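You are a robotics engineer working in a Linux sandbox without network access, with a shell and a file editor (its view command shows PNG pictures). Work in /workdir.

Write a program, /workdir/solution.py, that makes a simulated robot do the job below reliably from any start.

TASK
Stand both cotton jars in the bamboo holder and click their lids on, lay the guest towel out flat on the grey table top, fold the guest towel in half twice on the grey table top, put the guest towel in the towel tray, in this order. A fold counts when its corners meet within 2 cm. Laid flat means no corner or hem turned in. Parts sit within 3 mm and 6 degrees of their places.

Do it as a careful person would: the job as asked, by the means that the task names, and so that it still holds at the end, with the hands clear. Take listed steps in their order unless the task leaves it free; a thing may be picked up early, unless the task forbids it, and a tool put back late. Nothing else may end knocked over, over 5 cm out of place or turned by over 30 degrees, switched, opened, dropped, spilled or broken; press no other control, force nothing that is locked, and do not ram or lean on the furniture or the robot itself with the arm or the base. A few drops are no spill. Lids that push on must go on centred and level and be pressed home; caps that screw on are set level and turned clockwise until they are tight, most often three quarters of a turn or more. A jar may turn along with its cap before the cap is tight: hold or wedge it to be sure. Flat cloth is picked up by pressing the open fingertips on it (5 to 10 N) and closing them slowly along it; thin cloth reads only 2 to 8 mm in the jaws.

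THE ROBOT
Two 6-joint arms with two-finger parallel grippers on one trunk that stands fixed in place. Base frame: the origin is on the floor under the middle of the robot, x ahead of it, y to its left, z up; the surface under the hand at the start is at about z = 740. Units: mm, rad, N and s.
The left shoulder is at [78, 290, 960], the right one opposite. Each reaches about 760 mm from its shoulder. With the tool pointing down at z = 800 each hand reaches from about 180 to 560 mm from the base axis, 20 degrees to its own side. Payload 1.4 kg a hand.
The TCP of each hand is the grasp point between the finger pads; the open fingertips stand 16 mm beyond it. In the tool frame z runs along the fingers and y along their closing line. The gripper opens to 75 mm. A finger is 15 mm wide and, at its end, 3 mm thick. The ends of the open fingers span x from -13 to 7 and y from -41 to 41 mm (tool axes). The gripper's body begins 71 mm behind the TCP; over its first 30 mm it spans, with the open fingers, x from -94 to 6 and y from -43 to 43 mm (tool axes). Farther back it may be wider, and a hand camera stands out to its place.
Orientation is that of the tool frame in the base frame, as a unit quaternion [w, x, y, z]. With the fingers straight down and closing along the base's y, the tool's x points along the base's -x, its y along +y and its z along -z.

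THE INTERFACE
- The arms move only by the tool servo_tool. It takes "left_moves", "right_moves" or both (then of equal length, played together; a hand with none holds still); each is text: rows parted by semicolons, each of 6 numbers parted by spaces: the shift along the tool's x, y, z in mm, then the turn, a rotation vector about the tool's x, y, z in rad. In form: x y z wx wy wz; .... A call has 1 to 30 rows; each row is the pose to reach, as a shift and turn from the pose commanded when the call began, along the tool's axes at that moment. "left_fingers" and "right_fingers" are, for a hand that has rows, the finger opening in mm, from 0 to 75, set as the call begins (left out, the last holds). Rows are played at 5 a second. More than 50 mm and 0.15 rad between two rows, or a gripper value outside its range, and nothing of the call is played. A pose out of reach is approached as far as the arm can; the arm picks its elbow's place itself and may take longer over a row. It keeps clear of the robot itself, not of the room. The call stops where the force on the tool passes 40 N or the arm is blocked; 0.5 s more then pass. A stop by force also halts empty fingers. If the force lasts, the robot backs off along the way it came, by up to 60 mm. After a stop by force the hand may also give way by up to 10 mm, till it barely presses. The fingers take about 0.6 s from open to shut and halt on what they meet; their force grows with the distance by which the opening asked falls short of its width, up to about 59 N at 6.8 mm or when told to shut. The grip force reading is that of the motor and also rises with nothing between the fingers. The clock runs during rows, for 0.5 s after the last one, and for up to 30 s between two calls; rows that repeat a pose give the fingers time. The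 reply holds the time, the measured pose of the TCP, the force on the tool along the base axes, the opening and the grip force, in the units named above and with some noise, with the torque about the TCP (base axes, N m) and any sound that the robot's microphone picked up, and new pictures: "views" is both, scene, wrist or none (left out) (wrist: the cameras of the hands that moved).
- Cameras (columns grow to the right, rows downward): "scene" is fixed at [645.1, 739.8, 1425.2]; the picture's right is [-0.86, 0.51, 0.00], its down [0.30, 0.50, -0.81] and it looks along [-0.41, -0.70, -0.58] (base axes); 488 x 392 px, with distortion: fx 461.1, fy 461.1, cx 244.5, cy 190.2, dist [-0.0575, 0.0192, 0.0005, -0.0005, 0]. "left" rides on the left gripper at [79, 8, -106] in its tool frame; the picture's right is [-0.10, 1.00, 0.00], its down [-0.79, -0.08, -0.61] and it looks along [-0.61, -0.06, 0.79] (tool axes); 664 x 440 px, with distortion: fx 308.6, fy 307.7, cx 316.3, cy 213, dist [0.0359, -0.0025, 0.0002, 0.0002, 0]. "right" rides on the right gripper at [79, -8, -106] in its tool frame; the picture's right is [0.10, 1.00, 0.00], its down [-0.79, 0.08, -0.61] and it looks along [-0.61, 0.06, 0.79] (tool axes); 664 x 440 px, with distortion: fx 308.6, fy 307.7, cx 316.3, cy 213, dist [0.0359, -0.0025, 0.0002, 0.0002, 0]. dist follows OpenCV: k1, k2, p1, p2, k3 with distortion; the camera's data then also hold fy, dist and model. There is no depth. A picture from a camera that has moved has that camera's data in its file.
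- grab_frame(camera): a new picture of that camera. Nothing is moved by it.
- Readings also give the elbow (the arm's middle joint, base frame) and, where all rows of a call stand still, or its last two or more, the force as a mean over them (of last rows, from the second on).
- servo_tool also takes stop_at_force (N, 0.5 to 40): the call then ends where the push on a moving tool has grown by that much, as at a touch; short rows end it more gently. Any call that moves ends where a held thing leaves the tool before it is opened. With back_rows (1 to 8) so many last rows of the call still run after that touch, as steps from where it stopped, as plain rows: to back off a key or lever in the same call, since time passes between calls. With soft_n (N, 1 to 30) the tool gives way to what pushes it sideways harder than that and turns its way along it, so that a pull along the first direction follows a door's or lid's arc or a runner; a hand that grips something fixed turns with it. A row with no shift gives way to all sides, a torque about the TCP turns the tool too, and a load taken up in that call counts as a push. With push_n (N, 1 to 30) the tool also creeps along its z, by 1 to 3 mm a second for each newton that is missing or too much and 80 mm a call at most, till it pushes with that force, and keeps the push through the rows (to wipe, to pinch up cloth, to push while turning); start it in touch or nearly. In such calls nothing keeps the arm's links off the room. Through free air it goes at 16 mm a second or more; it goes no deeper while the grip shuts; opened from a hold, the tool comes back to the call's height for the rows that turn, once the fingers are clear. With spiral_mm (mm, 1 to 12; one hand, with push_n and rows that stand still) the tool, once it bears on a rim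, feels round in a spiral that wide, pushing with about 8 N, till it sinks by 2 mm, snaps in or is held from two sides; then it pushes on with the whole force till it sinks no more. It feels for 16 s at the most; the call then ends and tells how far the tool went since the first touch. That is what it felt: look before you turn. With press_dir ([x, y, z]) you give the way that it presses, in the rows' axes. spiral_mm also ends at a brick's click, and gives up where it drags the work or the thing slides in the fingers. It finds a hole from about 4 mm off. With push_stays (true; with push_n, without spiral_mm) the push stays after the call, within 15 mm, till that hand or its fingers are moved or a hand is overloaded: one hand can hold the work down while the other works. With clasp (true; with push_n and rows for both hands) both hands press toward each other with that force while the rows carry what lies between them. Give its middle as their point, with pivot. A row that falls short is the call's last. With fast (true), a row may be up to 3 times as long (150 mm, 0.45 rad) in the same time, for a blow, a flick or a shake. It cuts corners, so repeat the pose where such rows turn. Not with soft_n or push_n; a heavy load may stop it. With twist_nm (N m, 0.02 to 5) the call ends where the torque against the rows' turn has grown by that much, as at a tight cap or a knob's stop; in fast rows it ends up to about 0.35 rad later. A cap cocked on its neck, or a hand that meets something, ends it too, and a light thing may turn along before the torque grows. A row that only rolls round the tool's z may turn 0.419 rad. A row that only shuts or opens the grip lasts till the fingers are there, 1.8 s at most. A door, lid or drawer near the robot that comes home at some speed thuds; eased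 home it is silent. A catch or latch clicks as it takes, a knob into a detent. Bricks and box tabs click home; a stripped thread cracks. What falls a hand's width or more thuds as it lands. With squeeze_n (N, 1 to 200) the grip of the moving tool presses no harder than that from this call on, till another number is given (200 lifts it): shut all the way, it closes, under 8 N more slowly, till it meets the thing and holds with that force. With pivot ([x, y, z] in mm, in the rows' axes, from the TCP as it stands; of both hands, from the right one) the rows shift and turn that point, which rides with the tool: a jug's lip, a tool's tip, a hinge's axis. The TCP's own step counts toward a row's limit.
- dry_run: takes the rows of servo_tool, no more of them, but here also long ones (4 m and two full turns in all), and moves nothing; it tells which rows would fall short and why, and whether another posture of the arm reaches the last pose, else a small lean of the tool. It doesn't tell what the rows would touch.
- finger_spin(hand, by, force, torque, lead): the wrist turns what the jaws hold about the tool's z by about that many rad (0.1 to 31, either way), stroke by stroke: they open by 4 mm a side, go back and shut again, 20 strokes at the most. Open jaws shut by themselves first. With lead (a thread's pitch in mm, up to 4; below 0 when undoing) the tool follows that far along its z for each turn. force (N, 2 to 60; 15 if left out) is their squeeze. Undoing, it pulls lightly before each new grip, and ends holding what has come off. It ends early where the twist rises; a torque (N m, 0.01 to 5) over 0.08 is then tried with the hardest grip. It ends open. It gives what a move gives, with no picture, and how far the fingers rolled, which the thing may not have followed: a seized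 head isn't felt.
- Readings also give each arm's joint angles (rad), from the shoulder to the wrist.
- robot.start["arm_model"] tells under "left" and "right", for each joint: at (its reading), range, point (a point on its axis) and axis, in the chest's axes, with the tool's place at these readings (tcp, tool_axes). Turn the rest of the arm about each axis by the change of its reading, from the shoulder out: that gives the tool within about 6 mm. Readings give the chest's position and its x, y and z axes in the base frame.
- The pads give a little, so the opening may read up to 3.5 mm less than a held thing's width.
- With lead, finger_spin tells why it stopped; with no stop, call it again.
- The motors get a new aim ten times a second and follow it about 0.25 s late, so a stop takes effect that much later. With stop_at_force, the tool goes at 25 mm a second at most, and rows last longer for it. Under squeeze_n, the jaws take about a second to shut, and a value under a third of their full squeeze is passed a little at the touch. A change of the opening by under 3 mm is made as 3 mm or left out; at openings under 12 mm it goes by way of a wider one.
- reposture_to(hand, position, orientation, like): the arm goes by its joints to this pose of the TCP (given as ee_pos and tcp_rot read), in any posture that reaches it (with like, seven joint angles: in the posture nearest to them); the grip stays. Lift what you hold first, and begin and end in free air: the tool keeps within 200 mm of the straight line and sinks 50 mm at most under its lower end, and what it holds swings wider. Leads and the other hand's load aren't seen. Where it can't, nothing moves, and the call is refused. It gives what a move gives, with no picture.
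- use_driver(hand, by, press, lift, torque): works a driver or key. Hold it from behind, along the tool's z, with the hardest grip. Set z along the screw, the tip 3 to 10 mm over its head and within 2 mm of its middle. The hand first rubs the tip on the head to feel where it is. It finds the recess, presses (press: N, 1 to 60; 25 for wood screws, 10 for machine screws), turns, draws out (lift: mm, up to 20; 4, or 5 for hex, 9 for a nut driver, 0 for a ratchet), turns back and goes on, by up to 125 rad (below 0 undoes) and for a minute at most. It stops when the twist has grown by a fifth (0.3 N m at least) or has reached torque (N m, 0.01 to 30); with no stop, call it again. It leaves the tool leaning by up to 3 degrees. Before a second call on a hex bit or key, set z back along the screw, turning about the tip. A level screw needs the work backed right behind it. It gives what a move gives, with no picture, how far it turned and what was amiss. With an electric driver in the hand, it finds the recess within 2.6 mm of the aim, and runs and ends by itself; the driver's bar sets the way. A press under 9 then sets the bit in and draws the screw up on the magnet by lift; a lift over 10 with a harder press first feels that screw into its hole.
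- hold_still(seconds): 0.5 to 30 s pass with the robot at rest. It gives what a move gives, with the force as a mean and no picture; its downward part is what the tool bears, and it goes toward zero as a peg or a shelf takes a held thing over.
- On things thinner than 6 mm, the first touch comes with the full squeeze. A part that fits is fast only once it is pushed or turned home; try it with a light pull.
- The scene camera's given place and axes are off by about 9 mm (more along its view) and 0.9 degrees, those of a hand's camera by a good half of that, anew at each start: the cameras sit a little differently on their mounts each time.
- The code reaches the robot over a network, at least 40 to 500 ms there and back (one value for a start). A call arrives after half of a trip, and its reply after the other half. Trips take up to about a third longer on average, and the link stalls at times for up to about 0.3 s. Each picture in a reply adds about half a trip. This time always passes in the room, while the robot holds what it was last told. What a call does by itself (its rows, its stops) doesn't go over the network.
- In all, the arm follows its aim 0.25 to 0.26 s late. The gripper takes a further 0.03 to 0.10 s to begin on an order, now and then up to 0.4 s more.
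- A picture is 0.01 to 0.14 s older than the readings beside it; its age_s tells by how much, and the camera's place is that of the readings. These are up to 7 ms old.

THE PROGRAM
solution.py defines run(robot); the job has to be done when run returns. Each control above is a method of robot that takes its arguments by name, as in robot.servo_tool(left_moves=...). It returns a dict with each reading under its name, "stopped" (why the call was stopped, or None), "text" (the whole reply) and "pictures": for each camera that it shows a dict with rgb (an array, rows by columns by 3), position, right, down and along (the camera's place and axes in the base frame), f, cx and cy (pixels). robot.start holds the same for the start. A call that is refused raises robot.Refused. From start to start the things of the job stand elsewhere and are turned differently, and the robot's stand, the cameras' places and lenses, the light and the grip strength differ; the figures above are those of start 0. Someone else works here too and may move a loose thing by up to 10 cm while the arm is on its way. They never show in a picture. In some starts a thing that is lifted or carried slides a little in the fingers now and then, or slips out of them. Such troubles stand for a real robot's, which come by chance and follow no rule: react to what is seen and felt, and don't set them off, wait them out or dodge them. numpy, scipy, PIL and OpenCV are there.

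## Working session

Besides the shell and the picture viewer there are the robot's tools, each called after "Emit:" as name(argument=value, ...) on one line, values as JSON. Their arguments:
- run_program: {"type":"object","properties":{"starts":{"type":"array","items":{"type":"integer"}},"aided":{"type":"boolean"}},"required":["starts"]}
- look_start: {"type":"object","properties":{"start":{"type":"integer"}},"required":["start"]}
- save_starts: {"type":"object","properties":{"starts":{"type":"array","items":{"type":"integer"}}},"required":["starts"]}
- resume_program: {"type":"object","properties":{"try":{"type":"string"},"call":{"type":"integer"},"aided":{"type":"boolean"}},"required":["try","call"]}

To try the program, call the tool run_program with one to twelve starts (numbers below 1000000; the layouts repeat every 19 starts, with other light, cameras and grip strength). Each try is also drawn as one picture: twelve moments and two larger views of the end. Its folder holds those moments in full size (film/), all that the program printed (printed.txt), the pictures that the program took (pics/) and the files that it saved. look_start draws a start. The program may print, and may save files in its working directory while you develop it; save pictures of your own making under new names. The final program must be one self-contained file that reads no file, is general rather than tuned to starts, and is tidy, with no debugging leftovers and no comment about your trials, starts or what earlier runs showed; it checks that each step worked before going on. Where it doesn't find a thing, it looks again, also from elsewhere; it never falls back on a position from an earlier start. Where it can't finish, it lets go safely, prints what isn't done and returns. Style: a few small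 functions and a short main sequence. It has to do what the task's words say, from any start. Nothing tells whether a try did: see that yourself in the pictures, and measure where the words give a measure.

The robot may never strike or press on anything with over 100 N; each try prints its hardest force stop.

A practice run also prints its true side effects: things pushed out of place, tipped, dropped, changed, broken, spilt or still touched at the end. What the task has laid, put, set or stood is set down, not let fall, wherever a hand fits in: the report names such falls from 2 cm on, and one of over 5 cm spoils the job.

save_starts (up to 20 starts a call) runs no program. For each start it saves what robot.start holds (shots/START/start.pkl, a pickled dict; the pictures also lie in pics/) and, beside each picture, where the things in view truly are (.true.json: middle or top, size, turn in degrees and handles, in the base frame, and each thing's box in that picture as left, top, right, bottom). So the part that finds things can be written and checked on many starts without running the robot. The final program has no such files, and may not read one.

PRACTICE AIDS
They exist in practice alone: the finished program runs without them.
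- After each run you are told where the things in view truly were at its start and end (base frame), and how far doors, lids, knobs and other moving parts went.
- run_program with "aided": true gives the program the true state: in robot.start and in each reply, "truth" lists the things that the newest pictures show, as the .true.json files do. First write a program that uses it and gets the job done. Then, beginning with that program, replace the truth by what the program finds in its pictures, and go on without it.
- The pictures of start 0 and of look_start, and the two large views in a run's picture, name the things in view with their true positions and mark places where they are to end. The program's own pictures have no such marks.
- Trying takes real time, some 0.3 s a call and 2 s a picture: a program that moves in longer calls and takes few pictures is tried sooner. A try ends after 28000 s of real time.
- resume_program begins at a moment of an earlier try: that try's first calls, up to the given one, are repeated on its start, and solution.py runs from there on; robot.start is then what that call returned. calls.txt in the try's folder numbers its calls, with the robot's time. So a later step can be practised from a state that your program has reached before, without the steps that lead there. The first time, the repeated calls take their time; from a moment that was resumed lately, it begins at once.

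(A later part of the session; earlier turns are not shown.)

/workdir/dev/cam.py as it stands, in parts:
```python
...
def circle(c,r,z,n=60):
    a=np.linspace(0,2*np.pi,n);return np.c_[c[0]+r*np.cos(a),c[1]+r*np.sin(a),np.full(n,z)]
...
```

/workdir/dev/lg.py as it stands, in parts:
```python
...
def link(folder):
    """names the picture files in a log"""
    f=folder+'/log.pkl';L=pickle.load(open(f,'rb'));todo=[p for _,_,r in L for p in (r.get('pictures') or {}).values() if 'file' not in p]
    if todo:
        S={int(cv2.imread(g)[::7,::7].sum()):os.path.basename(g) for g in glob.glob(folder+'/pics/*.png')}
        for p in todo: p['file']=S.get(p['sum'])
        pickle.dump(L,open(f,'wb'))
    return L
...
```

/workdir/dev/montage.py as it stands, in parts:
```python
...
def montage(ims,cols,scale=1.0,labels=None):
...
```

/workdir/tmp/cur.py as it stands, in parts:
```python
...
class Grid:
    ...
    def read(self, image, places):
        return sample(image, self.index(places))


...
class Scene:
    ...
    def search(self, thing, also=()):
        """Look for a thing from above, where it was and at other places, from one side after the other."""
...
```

```bash
mkdir -p /workdir/tmp && cd /workdir && cat > dev/closeset.py <<'EOF'
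"""collects the close views with true corners"""
import sys,glob,re,json,numpy as np,cv2
sys.path.insert(0,'/workdir/dev');import lg
from scipy.spatial.transform import Rotation
def samples(*runs):
    for d in sorted(sum([glob.glob('/workdir/runs/%s*'%r) for r in runs],[])):
        try: D=open(d+'/dbg.txt').read().split('\n');L=lg.link(d)
        except OSError: continue
        cur=None;state=''
        for l in D+['[0] CORNER end']:
            if not l.startswith('['): continue
            c=int(l.split(']')[0][1:]);t=l.split('] ',1)[-1]
            if t.startswith(('FOLD2','TRAY')): state=t[:5].strip()
            if t.startswith('CORNER'):
                if cur and cur['views']: yield cur
                if 'end' in t: break
                a,b=t[7:].split('] [[');cur=dict(run=d.split('/')[-1],call=c,state=state,place=np.array(json.loads(a+']')),axes=np.array(json.loads('[['+b)),views=[])
            if t.startswith('CLOSE') and cur:
                arm=t.split()[1];tw=np.array(json.loads(re.search(r'cam (\[.*?\])',t).group(1)));T=np.array(json.loads(re.search(r'(\[\[.*?\]\])',t).group(1)),float)
                p=L[c][2]['pictures'][arm];C=np.eye(4);C[:3,3]=tw[:3];C[:3,:3]=Rotation.from_rotvec(tw[3:]).as_matrix()
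                cur['views'].append(dict(p,rgb=lg.rgb(d,p),cam=C,arm=arm));cur['true']=T[np.argsort(T[:,2])]
def pixels(v,P):
    q=(P-v['cam'][:3,3])@v['cam'][:3,:3];x,y=q[...,0]/q[...,2],q[...,1]/q[...,2];r2=x*x+y*y;g=1+v['dist'][0]*r2+v['dist'][1]*r2*r2
    return np.stack([v['f']*x*g+v['cx'],v['fy']*y*g+v['cy']],-1)
def crop(v,T,half=60,k=3,marks=True):
    px=pixels(v,T);c=px.mean(0);M=np.array([[k,0,k*(half-c[0])],[0,k,k*(half-c[1])]],float)
    im=cv2.warpAffine(v['rgb'][...,::-1].copy(),M,(2*half*k,2*half*k),flags=cv2.INTER_CUBIC)
    if marks:
        for p,col in zip(px,[(0,0,255),(0,165,255),(0,255,255),(255,0,255)]): cv2.circle(im,tuple((M@np.r_[p,1]).round().astype(int).tolist()),3,col,-1)
    return im
if __name__=='__main__':
    S=[s for s in samples(*sys.argv[2:]) if eval(sys.argv[1])];print(len(S));ims=[];lab=[]
    for s in S[:8]:
        for v in s['views']: ims.append(crop(v,s['true']));lab.append('%s:%d'%(s['run'][-2:],s['call']))
    cv2.imwrite('/workdir/tmp/v.png',lg.montage(ims,4,1,lab))
EOF
python3 dev/closeset.py "s['state']=='FOLD2' and len(s['views'])==2" 074
```

```text
0Traceback (most recent call last):
  File "/workdir/dev/closeset.py", line 35, in <module>
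    cv2.imwrite('/workdir/tmp/v.png',lg.montage(ims,4,1,lab))
                                     ~~~~~~~~~~^^^^^^^^^^^^^
  File "/workdir/dev/montage.py", line 3, in montage
    h=max(i.shape[0] for i in ims);w=max(i.shape[1] for i in ims)
ValueError: max() iterable argument is empty
```

View /workdir/tmp/v.png

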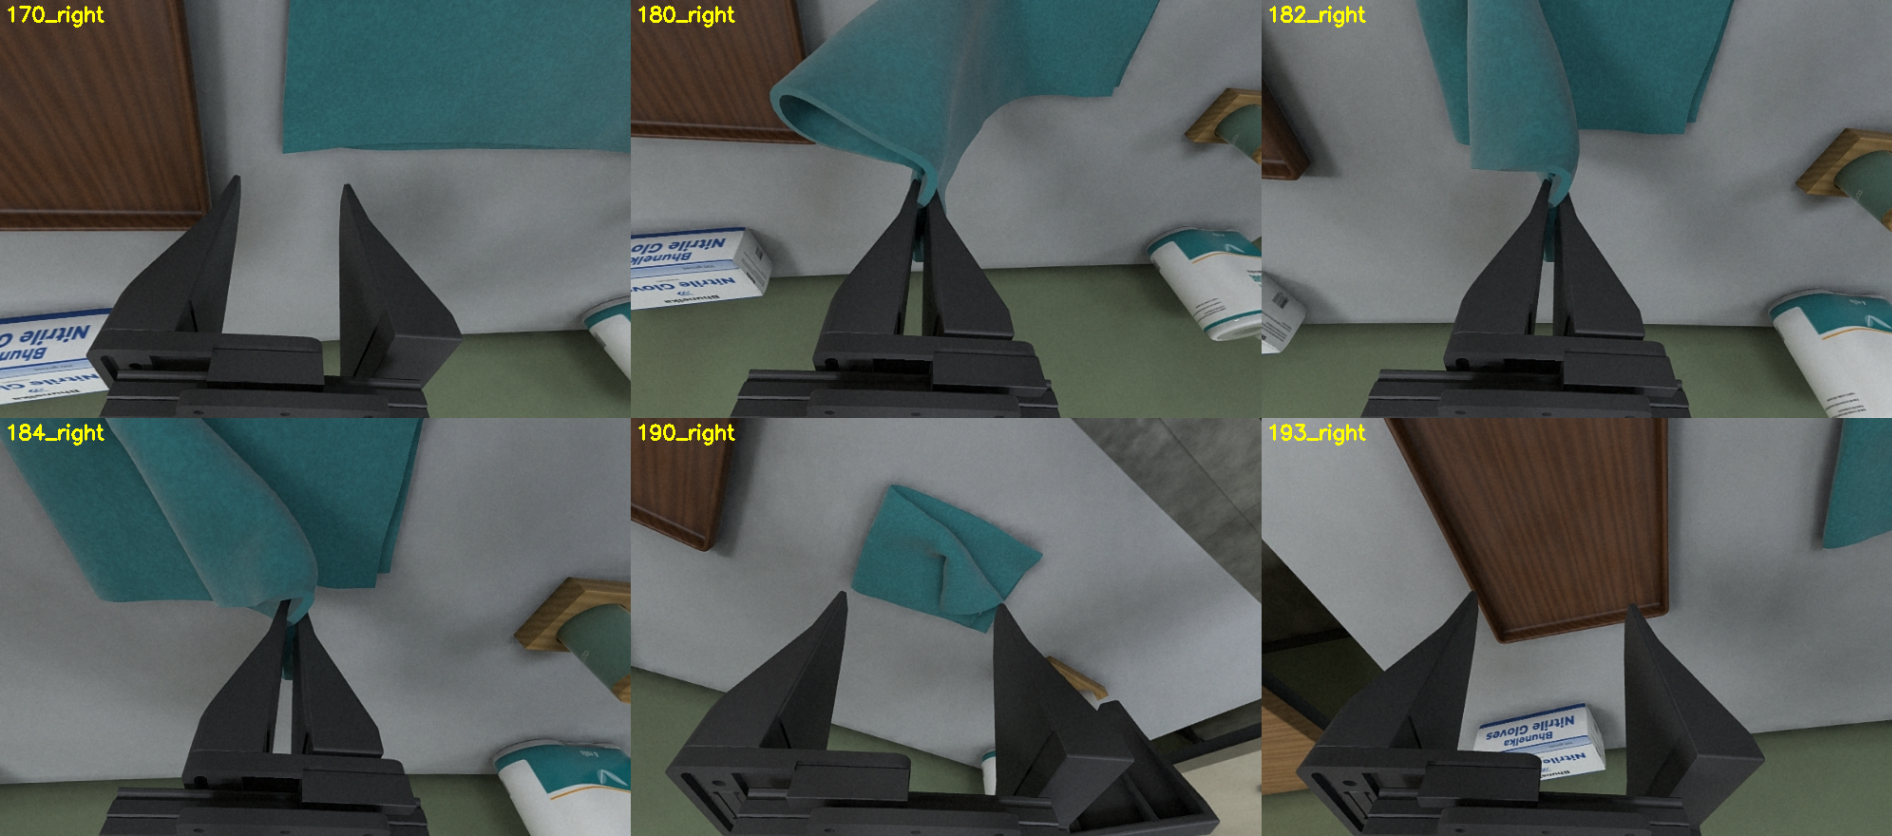

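```bash
cd /workdir; sed -i 's/S\[:8\]/S[:15]/; s/lg.montage(ims,4,1,lab)/lg.montage(ims,5,1,lab)/' dev/closeset.py; python3 dev/closeset.py "s['state']=='FOLD2'" 074; sed -n '/def viewpoint/,/def view_of/p' src/p4_scene.py
```

```text
14
    def viewpoint(self, arm, place, distance, swerve=0.0):
        """The steepest pose from which a hand's camera sees a place well clear of the fingers."""
        ahead = arm.mount[:3, 3] + distance * np.array([-0.29, 0, 0.957])
        for tilt, closer in itertools.product(np.radians(np.arange(-15, 55, 5)), (1, 0.87)):
            rotation = aimed(arm.bearing(place) + swerve, tilt)
            pose = frame(place - rotation @ (ahead * [1, 1, closer]), rotation)
            if arm.slack(pose) > 0.06 and self.room(arm, pose, 75) > 25 and pose[2, 3] > TABLE + 125:
                return pose
        return None

    def view_of(self, arm, place, distance, swerve=0.0):
```

View /workdir/tmp/v.png

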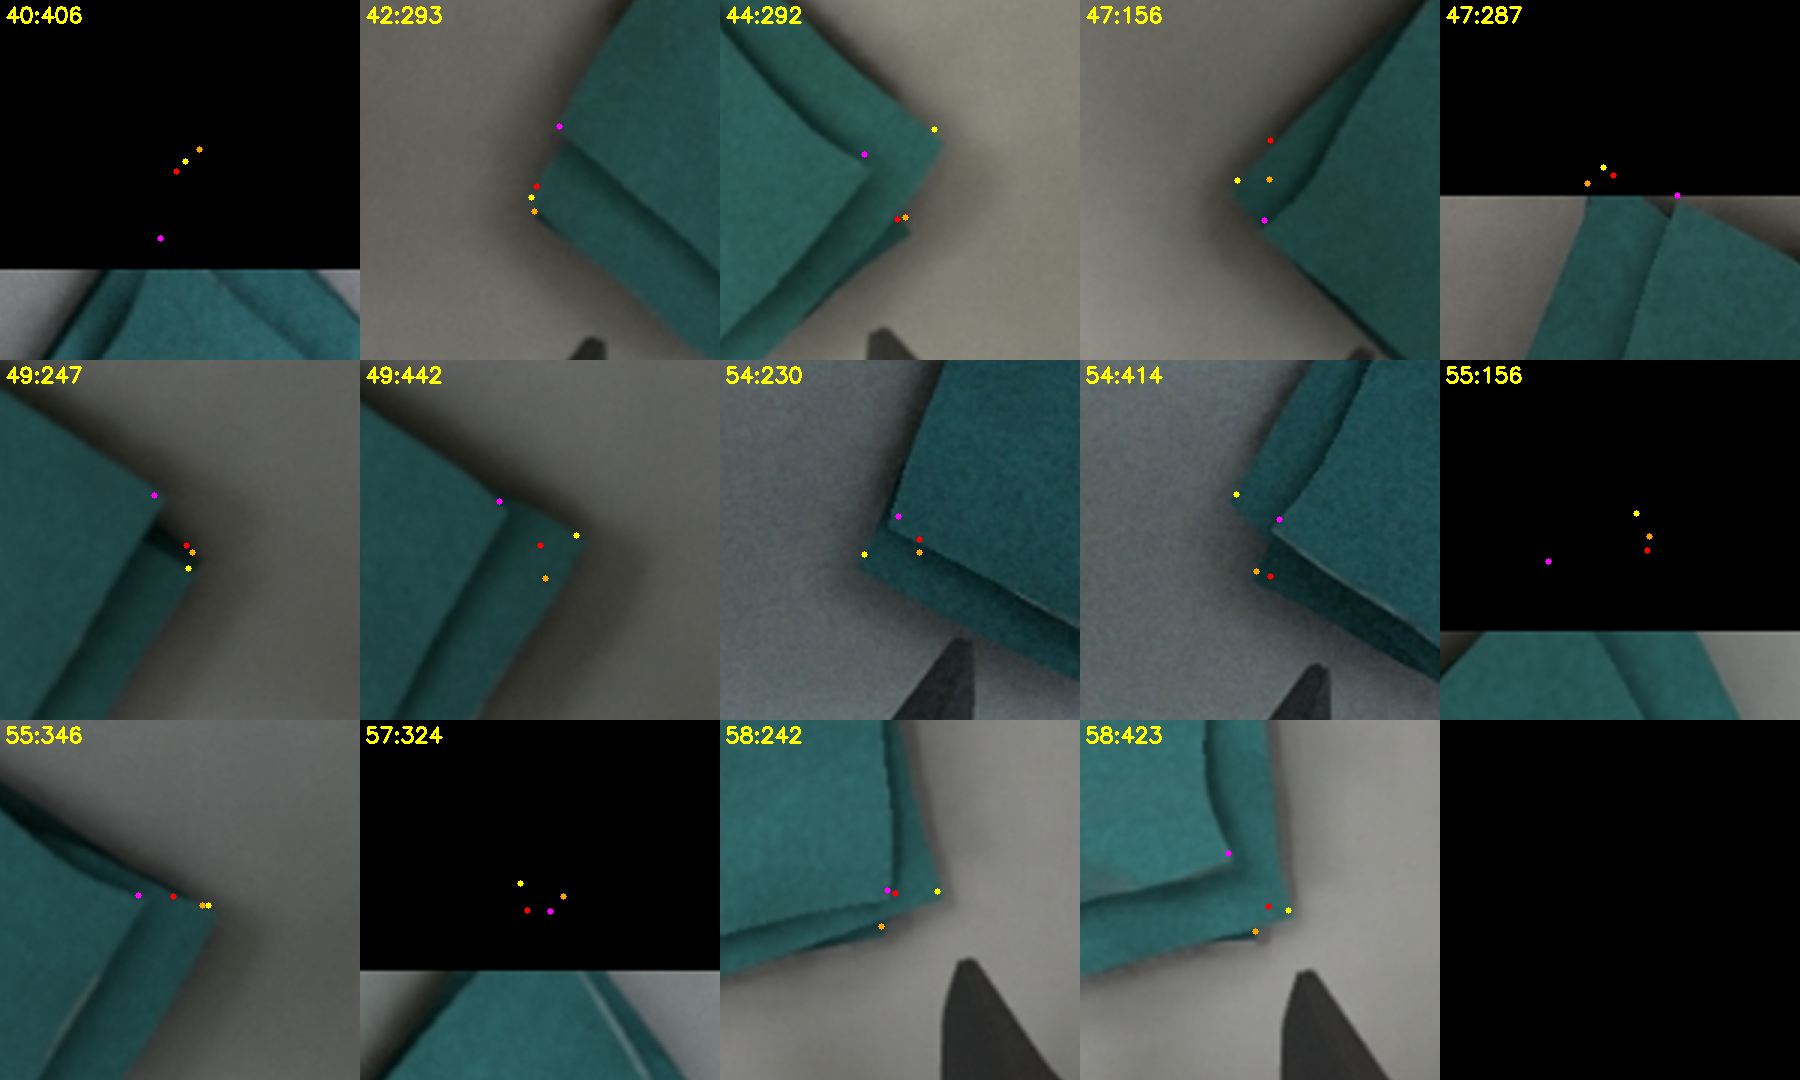

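```bash
cd /workdir; cat dev/e41.py; for d in runs/07[5-9]* runs/08*; do echo "== $d"; grep -h variant $d/dbg.txt | cut -c1-150; done; python3 dev/lay2.py 052 | grep FOLD2 | cut -c1-150
```

```text
def slide(scene, arm, place, shift):
    pose = tips_at(at_height(place, TABLE + 8), aimed(0, 0))
    scene.go({arm: shifted(pose, 60 * UP)}, fingers=60)
    pose = shifted(pose, touch_down(scene, {arm: pose}, 7)[arm])
    scene.rig.move({arm: [arm.pressing(shifted(pose, at_height(shift, 0)), 7)]}, step=10, touching=True)
    lift_off(scene, arm)
def run(robot):
    rig, scene = restore('052_start28'); globals().update(variant(VARIANTS))
    station = Station(np.array([445., -55]), np.array([1., 0]))
    slide(scene, rig.arms[0], (416, 60), (0, 55))
    strip = neat(see_towel(scene, np.array([420., -30]), 8), station.away, STRIP)
    onward = np.array([0, 1.])
    if not fold_again(scene, strip, onward): return
    DBG("FOLD2")
    cloth = see_towel(scene, strip.mean(0), 12); neat(cloth, station.away, PACKET)
    put_away(scene, open_corner(cloth.box(station.away), onward + station.away))
    DBG('END', REL())
def CLOSE2(corner): pass
VARIANTS = [dict(SECOND=SECOND._replace(inset=45), CLOSE=CLOSE2)]
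== runs/075_start28
[0] variant {'spins': (0, 3.141592653589793)}
== runs/076_start28
[0] variant {'spins': (1.5707963267948966, -1.5707963267948966), 'deep': 58}
== runs/077_start28
[0] variant {'SECOND': Fold(inset=45, top=230, draw=140, stages=[[(192, 190), (132, 140)], [(77, 85)], [(46, 50), (26, 24)]]), 'CLOSE': <function CLOS
== runs/078_start28
[0] variant {'SECOND': Fold(inset=45, top=230, draw=140, stages=[[(192, 190), (132, 140)], [(77, 85)], [(46, 50), (26, 24)]]), 'CLOSE': <function CLOS
== runs/079_start28
[0] variant {}
== runs/080_start28
[0] variant {}
== runs/081_start28
[0] variant {'rise': 12.5, 'F': 8, 'n': 3}
== runs/082_start28
[0] variant {'rise': 12.5, 'F': 8, 'n': 3, 'deep': 58, 'ws': [75, 60, 46, 33, 22, 0], 'way': [(-97, 205, 0), (-93, 168, 0), (-45, 125, 0.2), (10, 72, 
052_20       @256 F1 rest( -6,  7) lift( 22, -7) FOLD2 ( -9,  4,11) ( 17,-14,11) (  8, -6,21) max 31 d  -9 right tilt 7 op 5.3  40
052_21       @254 F1 rest( -5,  5) lift( 19,-11) FOLD2 ( -6,  4, 8) (-19,  7,13) ( -2, 13,22) max 19 d  17 right tilt 25 op 4.9  40
052_23       @261 F1 rest( -5,  3) lift( 13,  0) FOLD2 ( -7,  3,12) ( -8, 13,14) ( 11, 11,22) max 19 d  18 right tilt 7 op 4.7  70
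052_26       @229 F1 rest( -6, 11) lift( 18, -7) FOLD2 ( -8,  7, 9) ( -6,  8,16) (  5, 16,22) max 16 d  11 right tilt 19 op 4.1  40
052_28       @146 F1 rest( -2,  2) lift( 16, -2) FOLD2 ( -4,  2, 8) ( -7, -1,14) ( -2, -4,19) max  7 d   4 left tilt 14 op 4.8  70
052_29       @160 F1 rest(  2, 14) lift( 19, -4) FOLD2 (  0,  7, 8) (-10,-18, 3) ( -3,-18,10) max 26 d   6 left tilt 19 op 4.8  40
052_30       @216 F1 rest( -7,  4) lift( 19, -7) FOLD2 ( -6,  5, 9) ( -3, -1,13) ( 10,  5,21) max 16 d  12 right tilt 14 op 4.8  70
FOLD2 7 median ( -6,  4, 9) ( -7, -1,13) (  5,  5,21) mad (  2,  2, 1) (  4, 13, 1) (  9, 13, 1)
```

```bash
cd /workdir; cat > tmp/t50.py <<'EOF'
import sys,glob,re,json,numpy as np
unit=lambda v:v/np.hypot(*v)
for d in sorted(sum([glob.glob('/workdir/runs/%s*'%r) for r in sys.argv[1:]],[])):
    try: L=open(d+'/dbg.txt').read().split('\n')
    except OSError: continue
    seq=None
    for l in L:
        t=l.split('] ',1)[-1]
        if t.startswith('FOLD1'): seq=[];done=False
        if t.startswith('FOLD2'): done=True
        if seq is not None and t.startswith(('seen','lifted','stage','over')) and '[[' in t:
            seq.append((t[:4],np.array(json.loads(re.search(r'(\[\[.*?\]\])',t).group(1)),float),t))
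            if done:
                F1,P=seq[0][1],seq[-1][1]
                rest=[0,1] if P[[0,1],2].sum()<P[[2,3],2].sum() else [2,3]
                rest.sort(key=lambda k:F1[k,2]);o=[rest[0],rest[1],3-rest[1],3-rest[0]]
                u=unit((F1[o[3]]-F1[o[0]])[:2]);v=np.array([-u[1],u[0]]);v*=-np.sign(v[0])
                out=[]
                for k,T,t in seq:
                    a=T[o[3]]-T[o[2]];b=T[o[1]]-T[o[0]]
                    out.append('%s(%3d,%3d,%3d|%3d)'%(k[:2],a[:2]@u,a[:2]@v,a[2],b[:2]@u))
                print(d[-2:],*out);seq=None
EOF
python3 tmp/t50.py 052 074
```

```text
20 se( 22,  7,-15| -6) li( 20, 21, 19| -6) st( 21, 11, 22| -6) st( 18, 11, 25| -6) ov( -7, 13, 19| -9) se( -9,  8, 10| -9)
21 se( 18, 11,-12| -5) li( 13, 32,-21| -5) st( 29, 31,-21| -5) st( 33, 29, -2| -5) ov( 21, 21,  8| -6) se( 17,  6,  9| -5)
23 se( 13,  0,-19| -5) li( 26,  6,-16| -5) st( 21,  1, -5| -6) st( 25,  0, -3| -6) ov( 21,  4, 10| -6) se( 18, -2,  8| -6)
26 se( 18,  7,-12| -6) li(  4, 12,  2| -6) st( 10, 14, -3| -5) st( 12, 14,  2| -5) ov( 15, 16, 10| -6) se( 12,  6,  6| -7)
28 se( 16,  2,-17| -2) li( 17, 23,-22| -3) st( 47, 45,-50| -2) st( 41, 43,-50| -2) ov( 58, 34, -8| -2) se(  4, -3,  5| -3)
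29 se( 19,  4,-14|  2) li( 18, 19,  7|  3) st( 31, 35, -6|  3) st( 34, 18, 26|  3) ov(  9,  9, 38|  0) se(  6,  0,  7|  0)
30 se( 19,  7,-14| -7) li(  6, 16, 11| -7) st( 19,  7,  4| -6) st( 17, 10,  6| -7) ov( 14, 12, 10| -7) se( 12,  5,  8| -6)
40 se( 11,  2,-10| -3) li( 12, 13,-27| -3) st( 53, 29,-25| -3) st( 42, 25,-24| -3) st( 50, 28,-17| -3) ov( 59, 47,  5| -4) se( 16,  6, 16| -4)
42 se(  9,  0,-11| -5) li( 22, -6,-25| -5) st( 14,-12,-12| -4) st( 16,-12,-13| -4) st(  7, -1, -8| -4) ov( 10, -4, -6| -4) se( 20, -3,  6| -4)
44 se(  4, -4, -3|  0) li(  0, 13, -2|  0) st(  0, 14,-13|  1) st(  8, 20,-11|  0) st(  7, 21, -5|  0) ov( 57, 57,  9|  0) se(  9, 15,  6|  0)
47 se( 16,  2,-16| -6) li( 24, 10,-24| -6) st( 28, 14,-13| -4) st( 26, 23, -7| -4) st( 27, 25, -6| -5) ov( 31, 22, -5| -5) se(  2, 11, 11| -5)
47 se( 11,  0,-12| -4) li( 19, -2,-14| -4) st( 11,  3, -6| -3) st( 12,  2, -6| -4) st( 14,  3, -1| -4) ov( 27, 12, 15| -4) se( 18, -2,  7| -3)
49 se( 14,  2,-10|  0) li( 16, 16,-22|  0) st( 42, 21,-20|  0) st( 40, 18, -6|  0) st( 38, 20, -2|  0) ov( 30, 21, 15| -1) se( 17, -9,  6|  0)
49 se( 13,  5,-10| -3) li(  3, 13,  0| -4) st(  5, 21,-11| -3) st(  6, 21, -7| -3) st(  4, 19, -7| -3) ov( 11, 22,-12| -4) se( 22,  3,  8| -4)
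54 se(  0,  3, -6| -2) li(  0,  4,-12| -2) st(  4,  3,-14| -2) st(  3,  3,-16| -2) st(  3,  5,-15| -2) ov(  6,  4,-16| -1) se( 15,  3,  5| -1)
54 se( 28,  5, -8|  0) li( 20, 20,-12|  0) st( 44, 41,-29|  0) st( 35, 43,-27|  0) st( 37, 39,-24|  0) ov( 16, 22,  8|  0) se(  4, 13, 17|  0)
55 se( 11, -4, -9|  0) li( 11,  6,-22|  0) st( 27, 19,-37|  1) st( 32, 21,-37|  1) st( 33, 20,-34|  1) ov( 49, 42, -3|  0) se( 20, -3,  6|  0)
55 se( 13,  5, -7| -6) li( 10, 15,-19| -4) st( 29, 16,-17| -5) st( 27, 14,-16| -5) st( 29, 12, -9| -5) ov(  8, 10, -4| -5) se( 18,  7,  8| -6)
57 se( 14,  5, -4| -6) li( 13, 21,-28| -6) st( 39, 27,-25| -6) st( 35, 29,-26| -6) st( 41, 25,-26| -6) ov( 47, 23,-13| -6) se(  1,  9, 11| -6)
58 se( 17,  9,-10| -7) li( 11, 16, -8| -7) st( 17, 12, -4| -7) st( 14, 16, -3| -7) st( 14, 17,  1| -7) ov( 20, 24,  9| -6) se(  6, 13,  7| -6)
58 se( 18,  4, -5| -5) li( 13, 16,-29| -5) st( 37, 28,-29| -5) st( 55, 31,-23| -5) st( 53, 27,-19| -5) ov( 44, 31, 12| -4) se( 25, 17, 28| -4)
```

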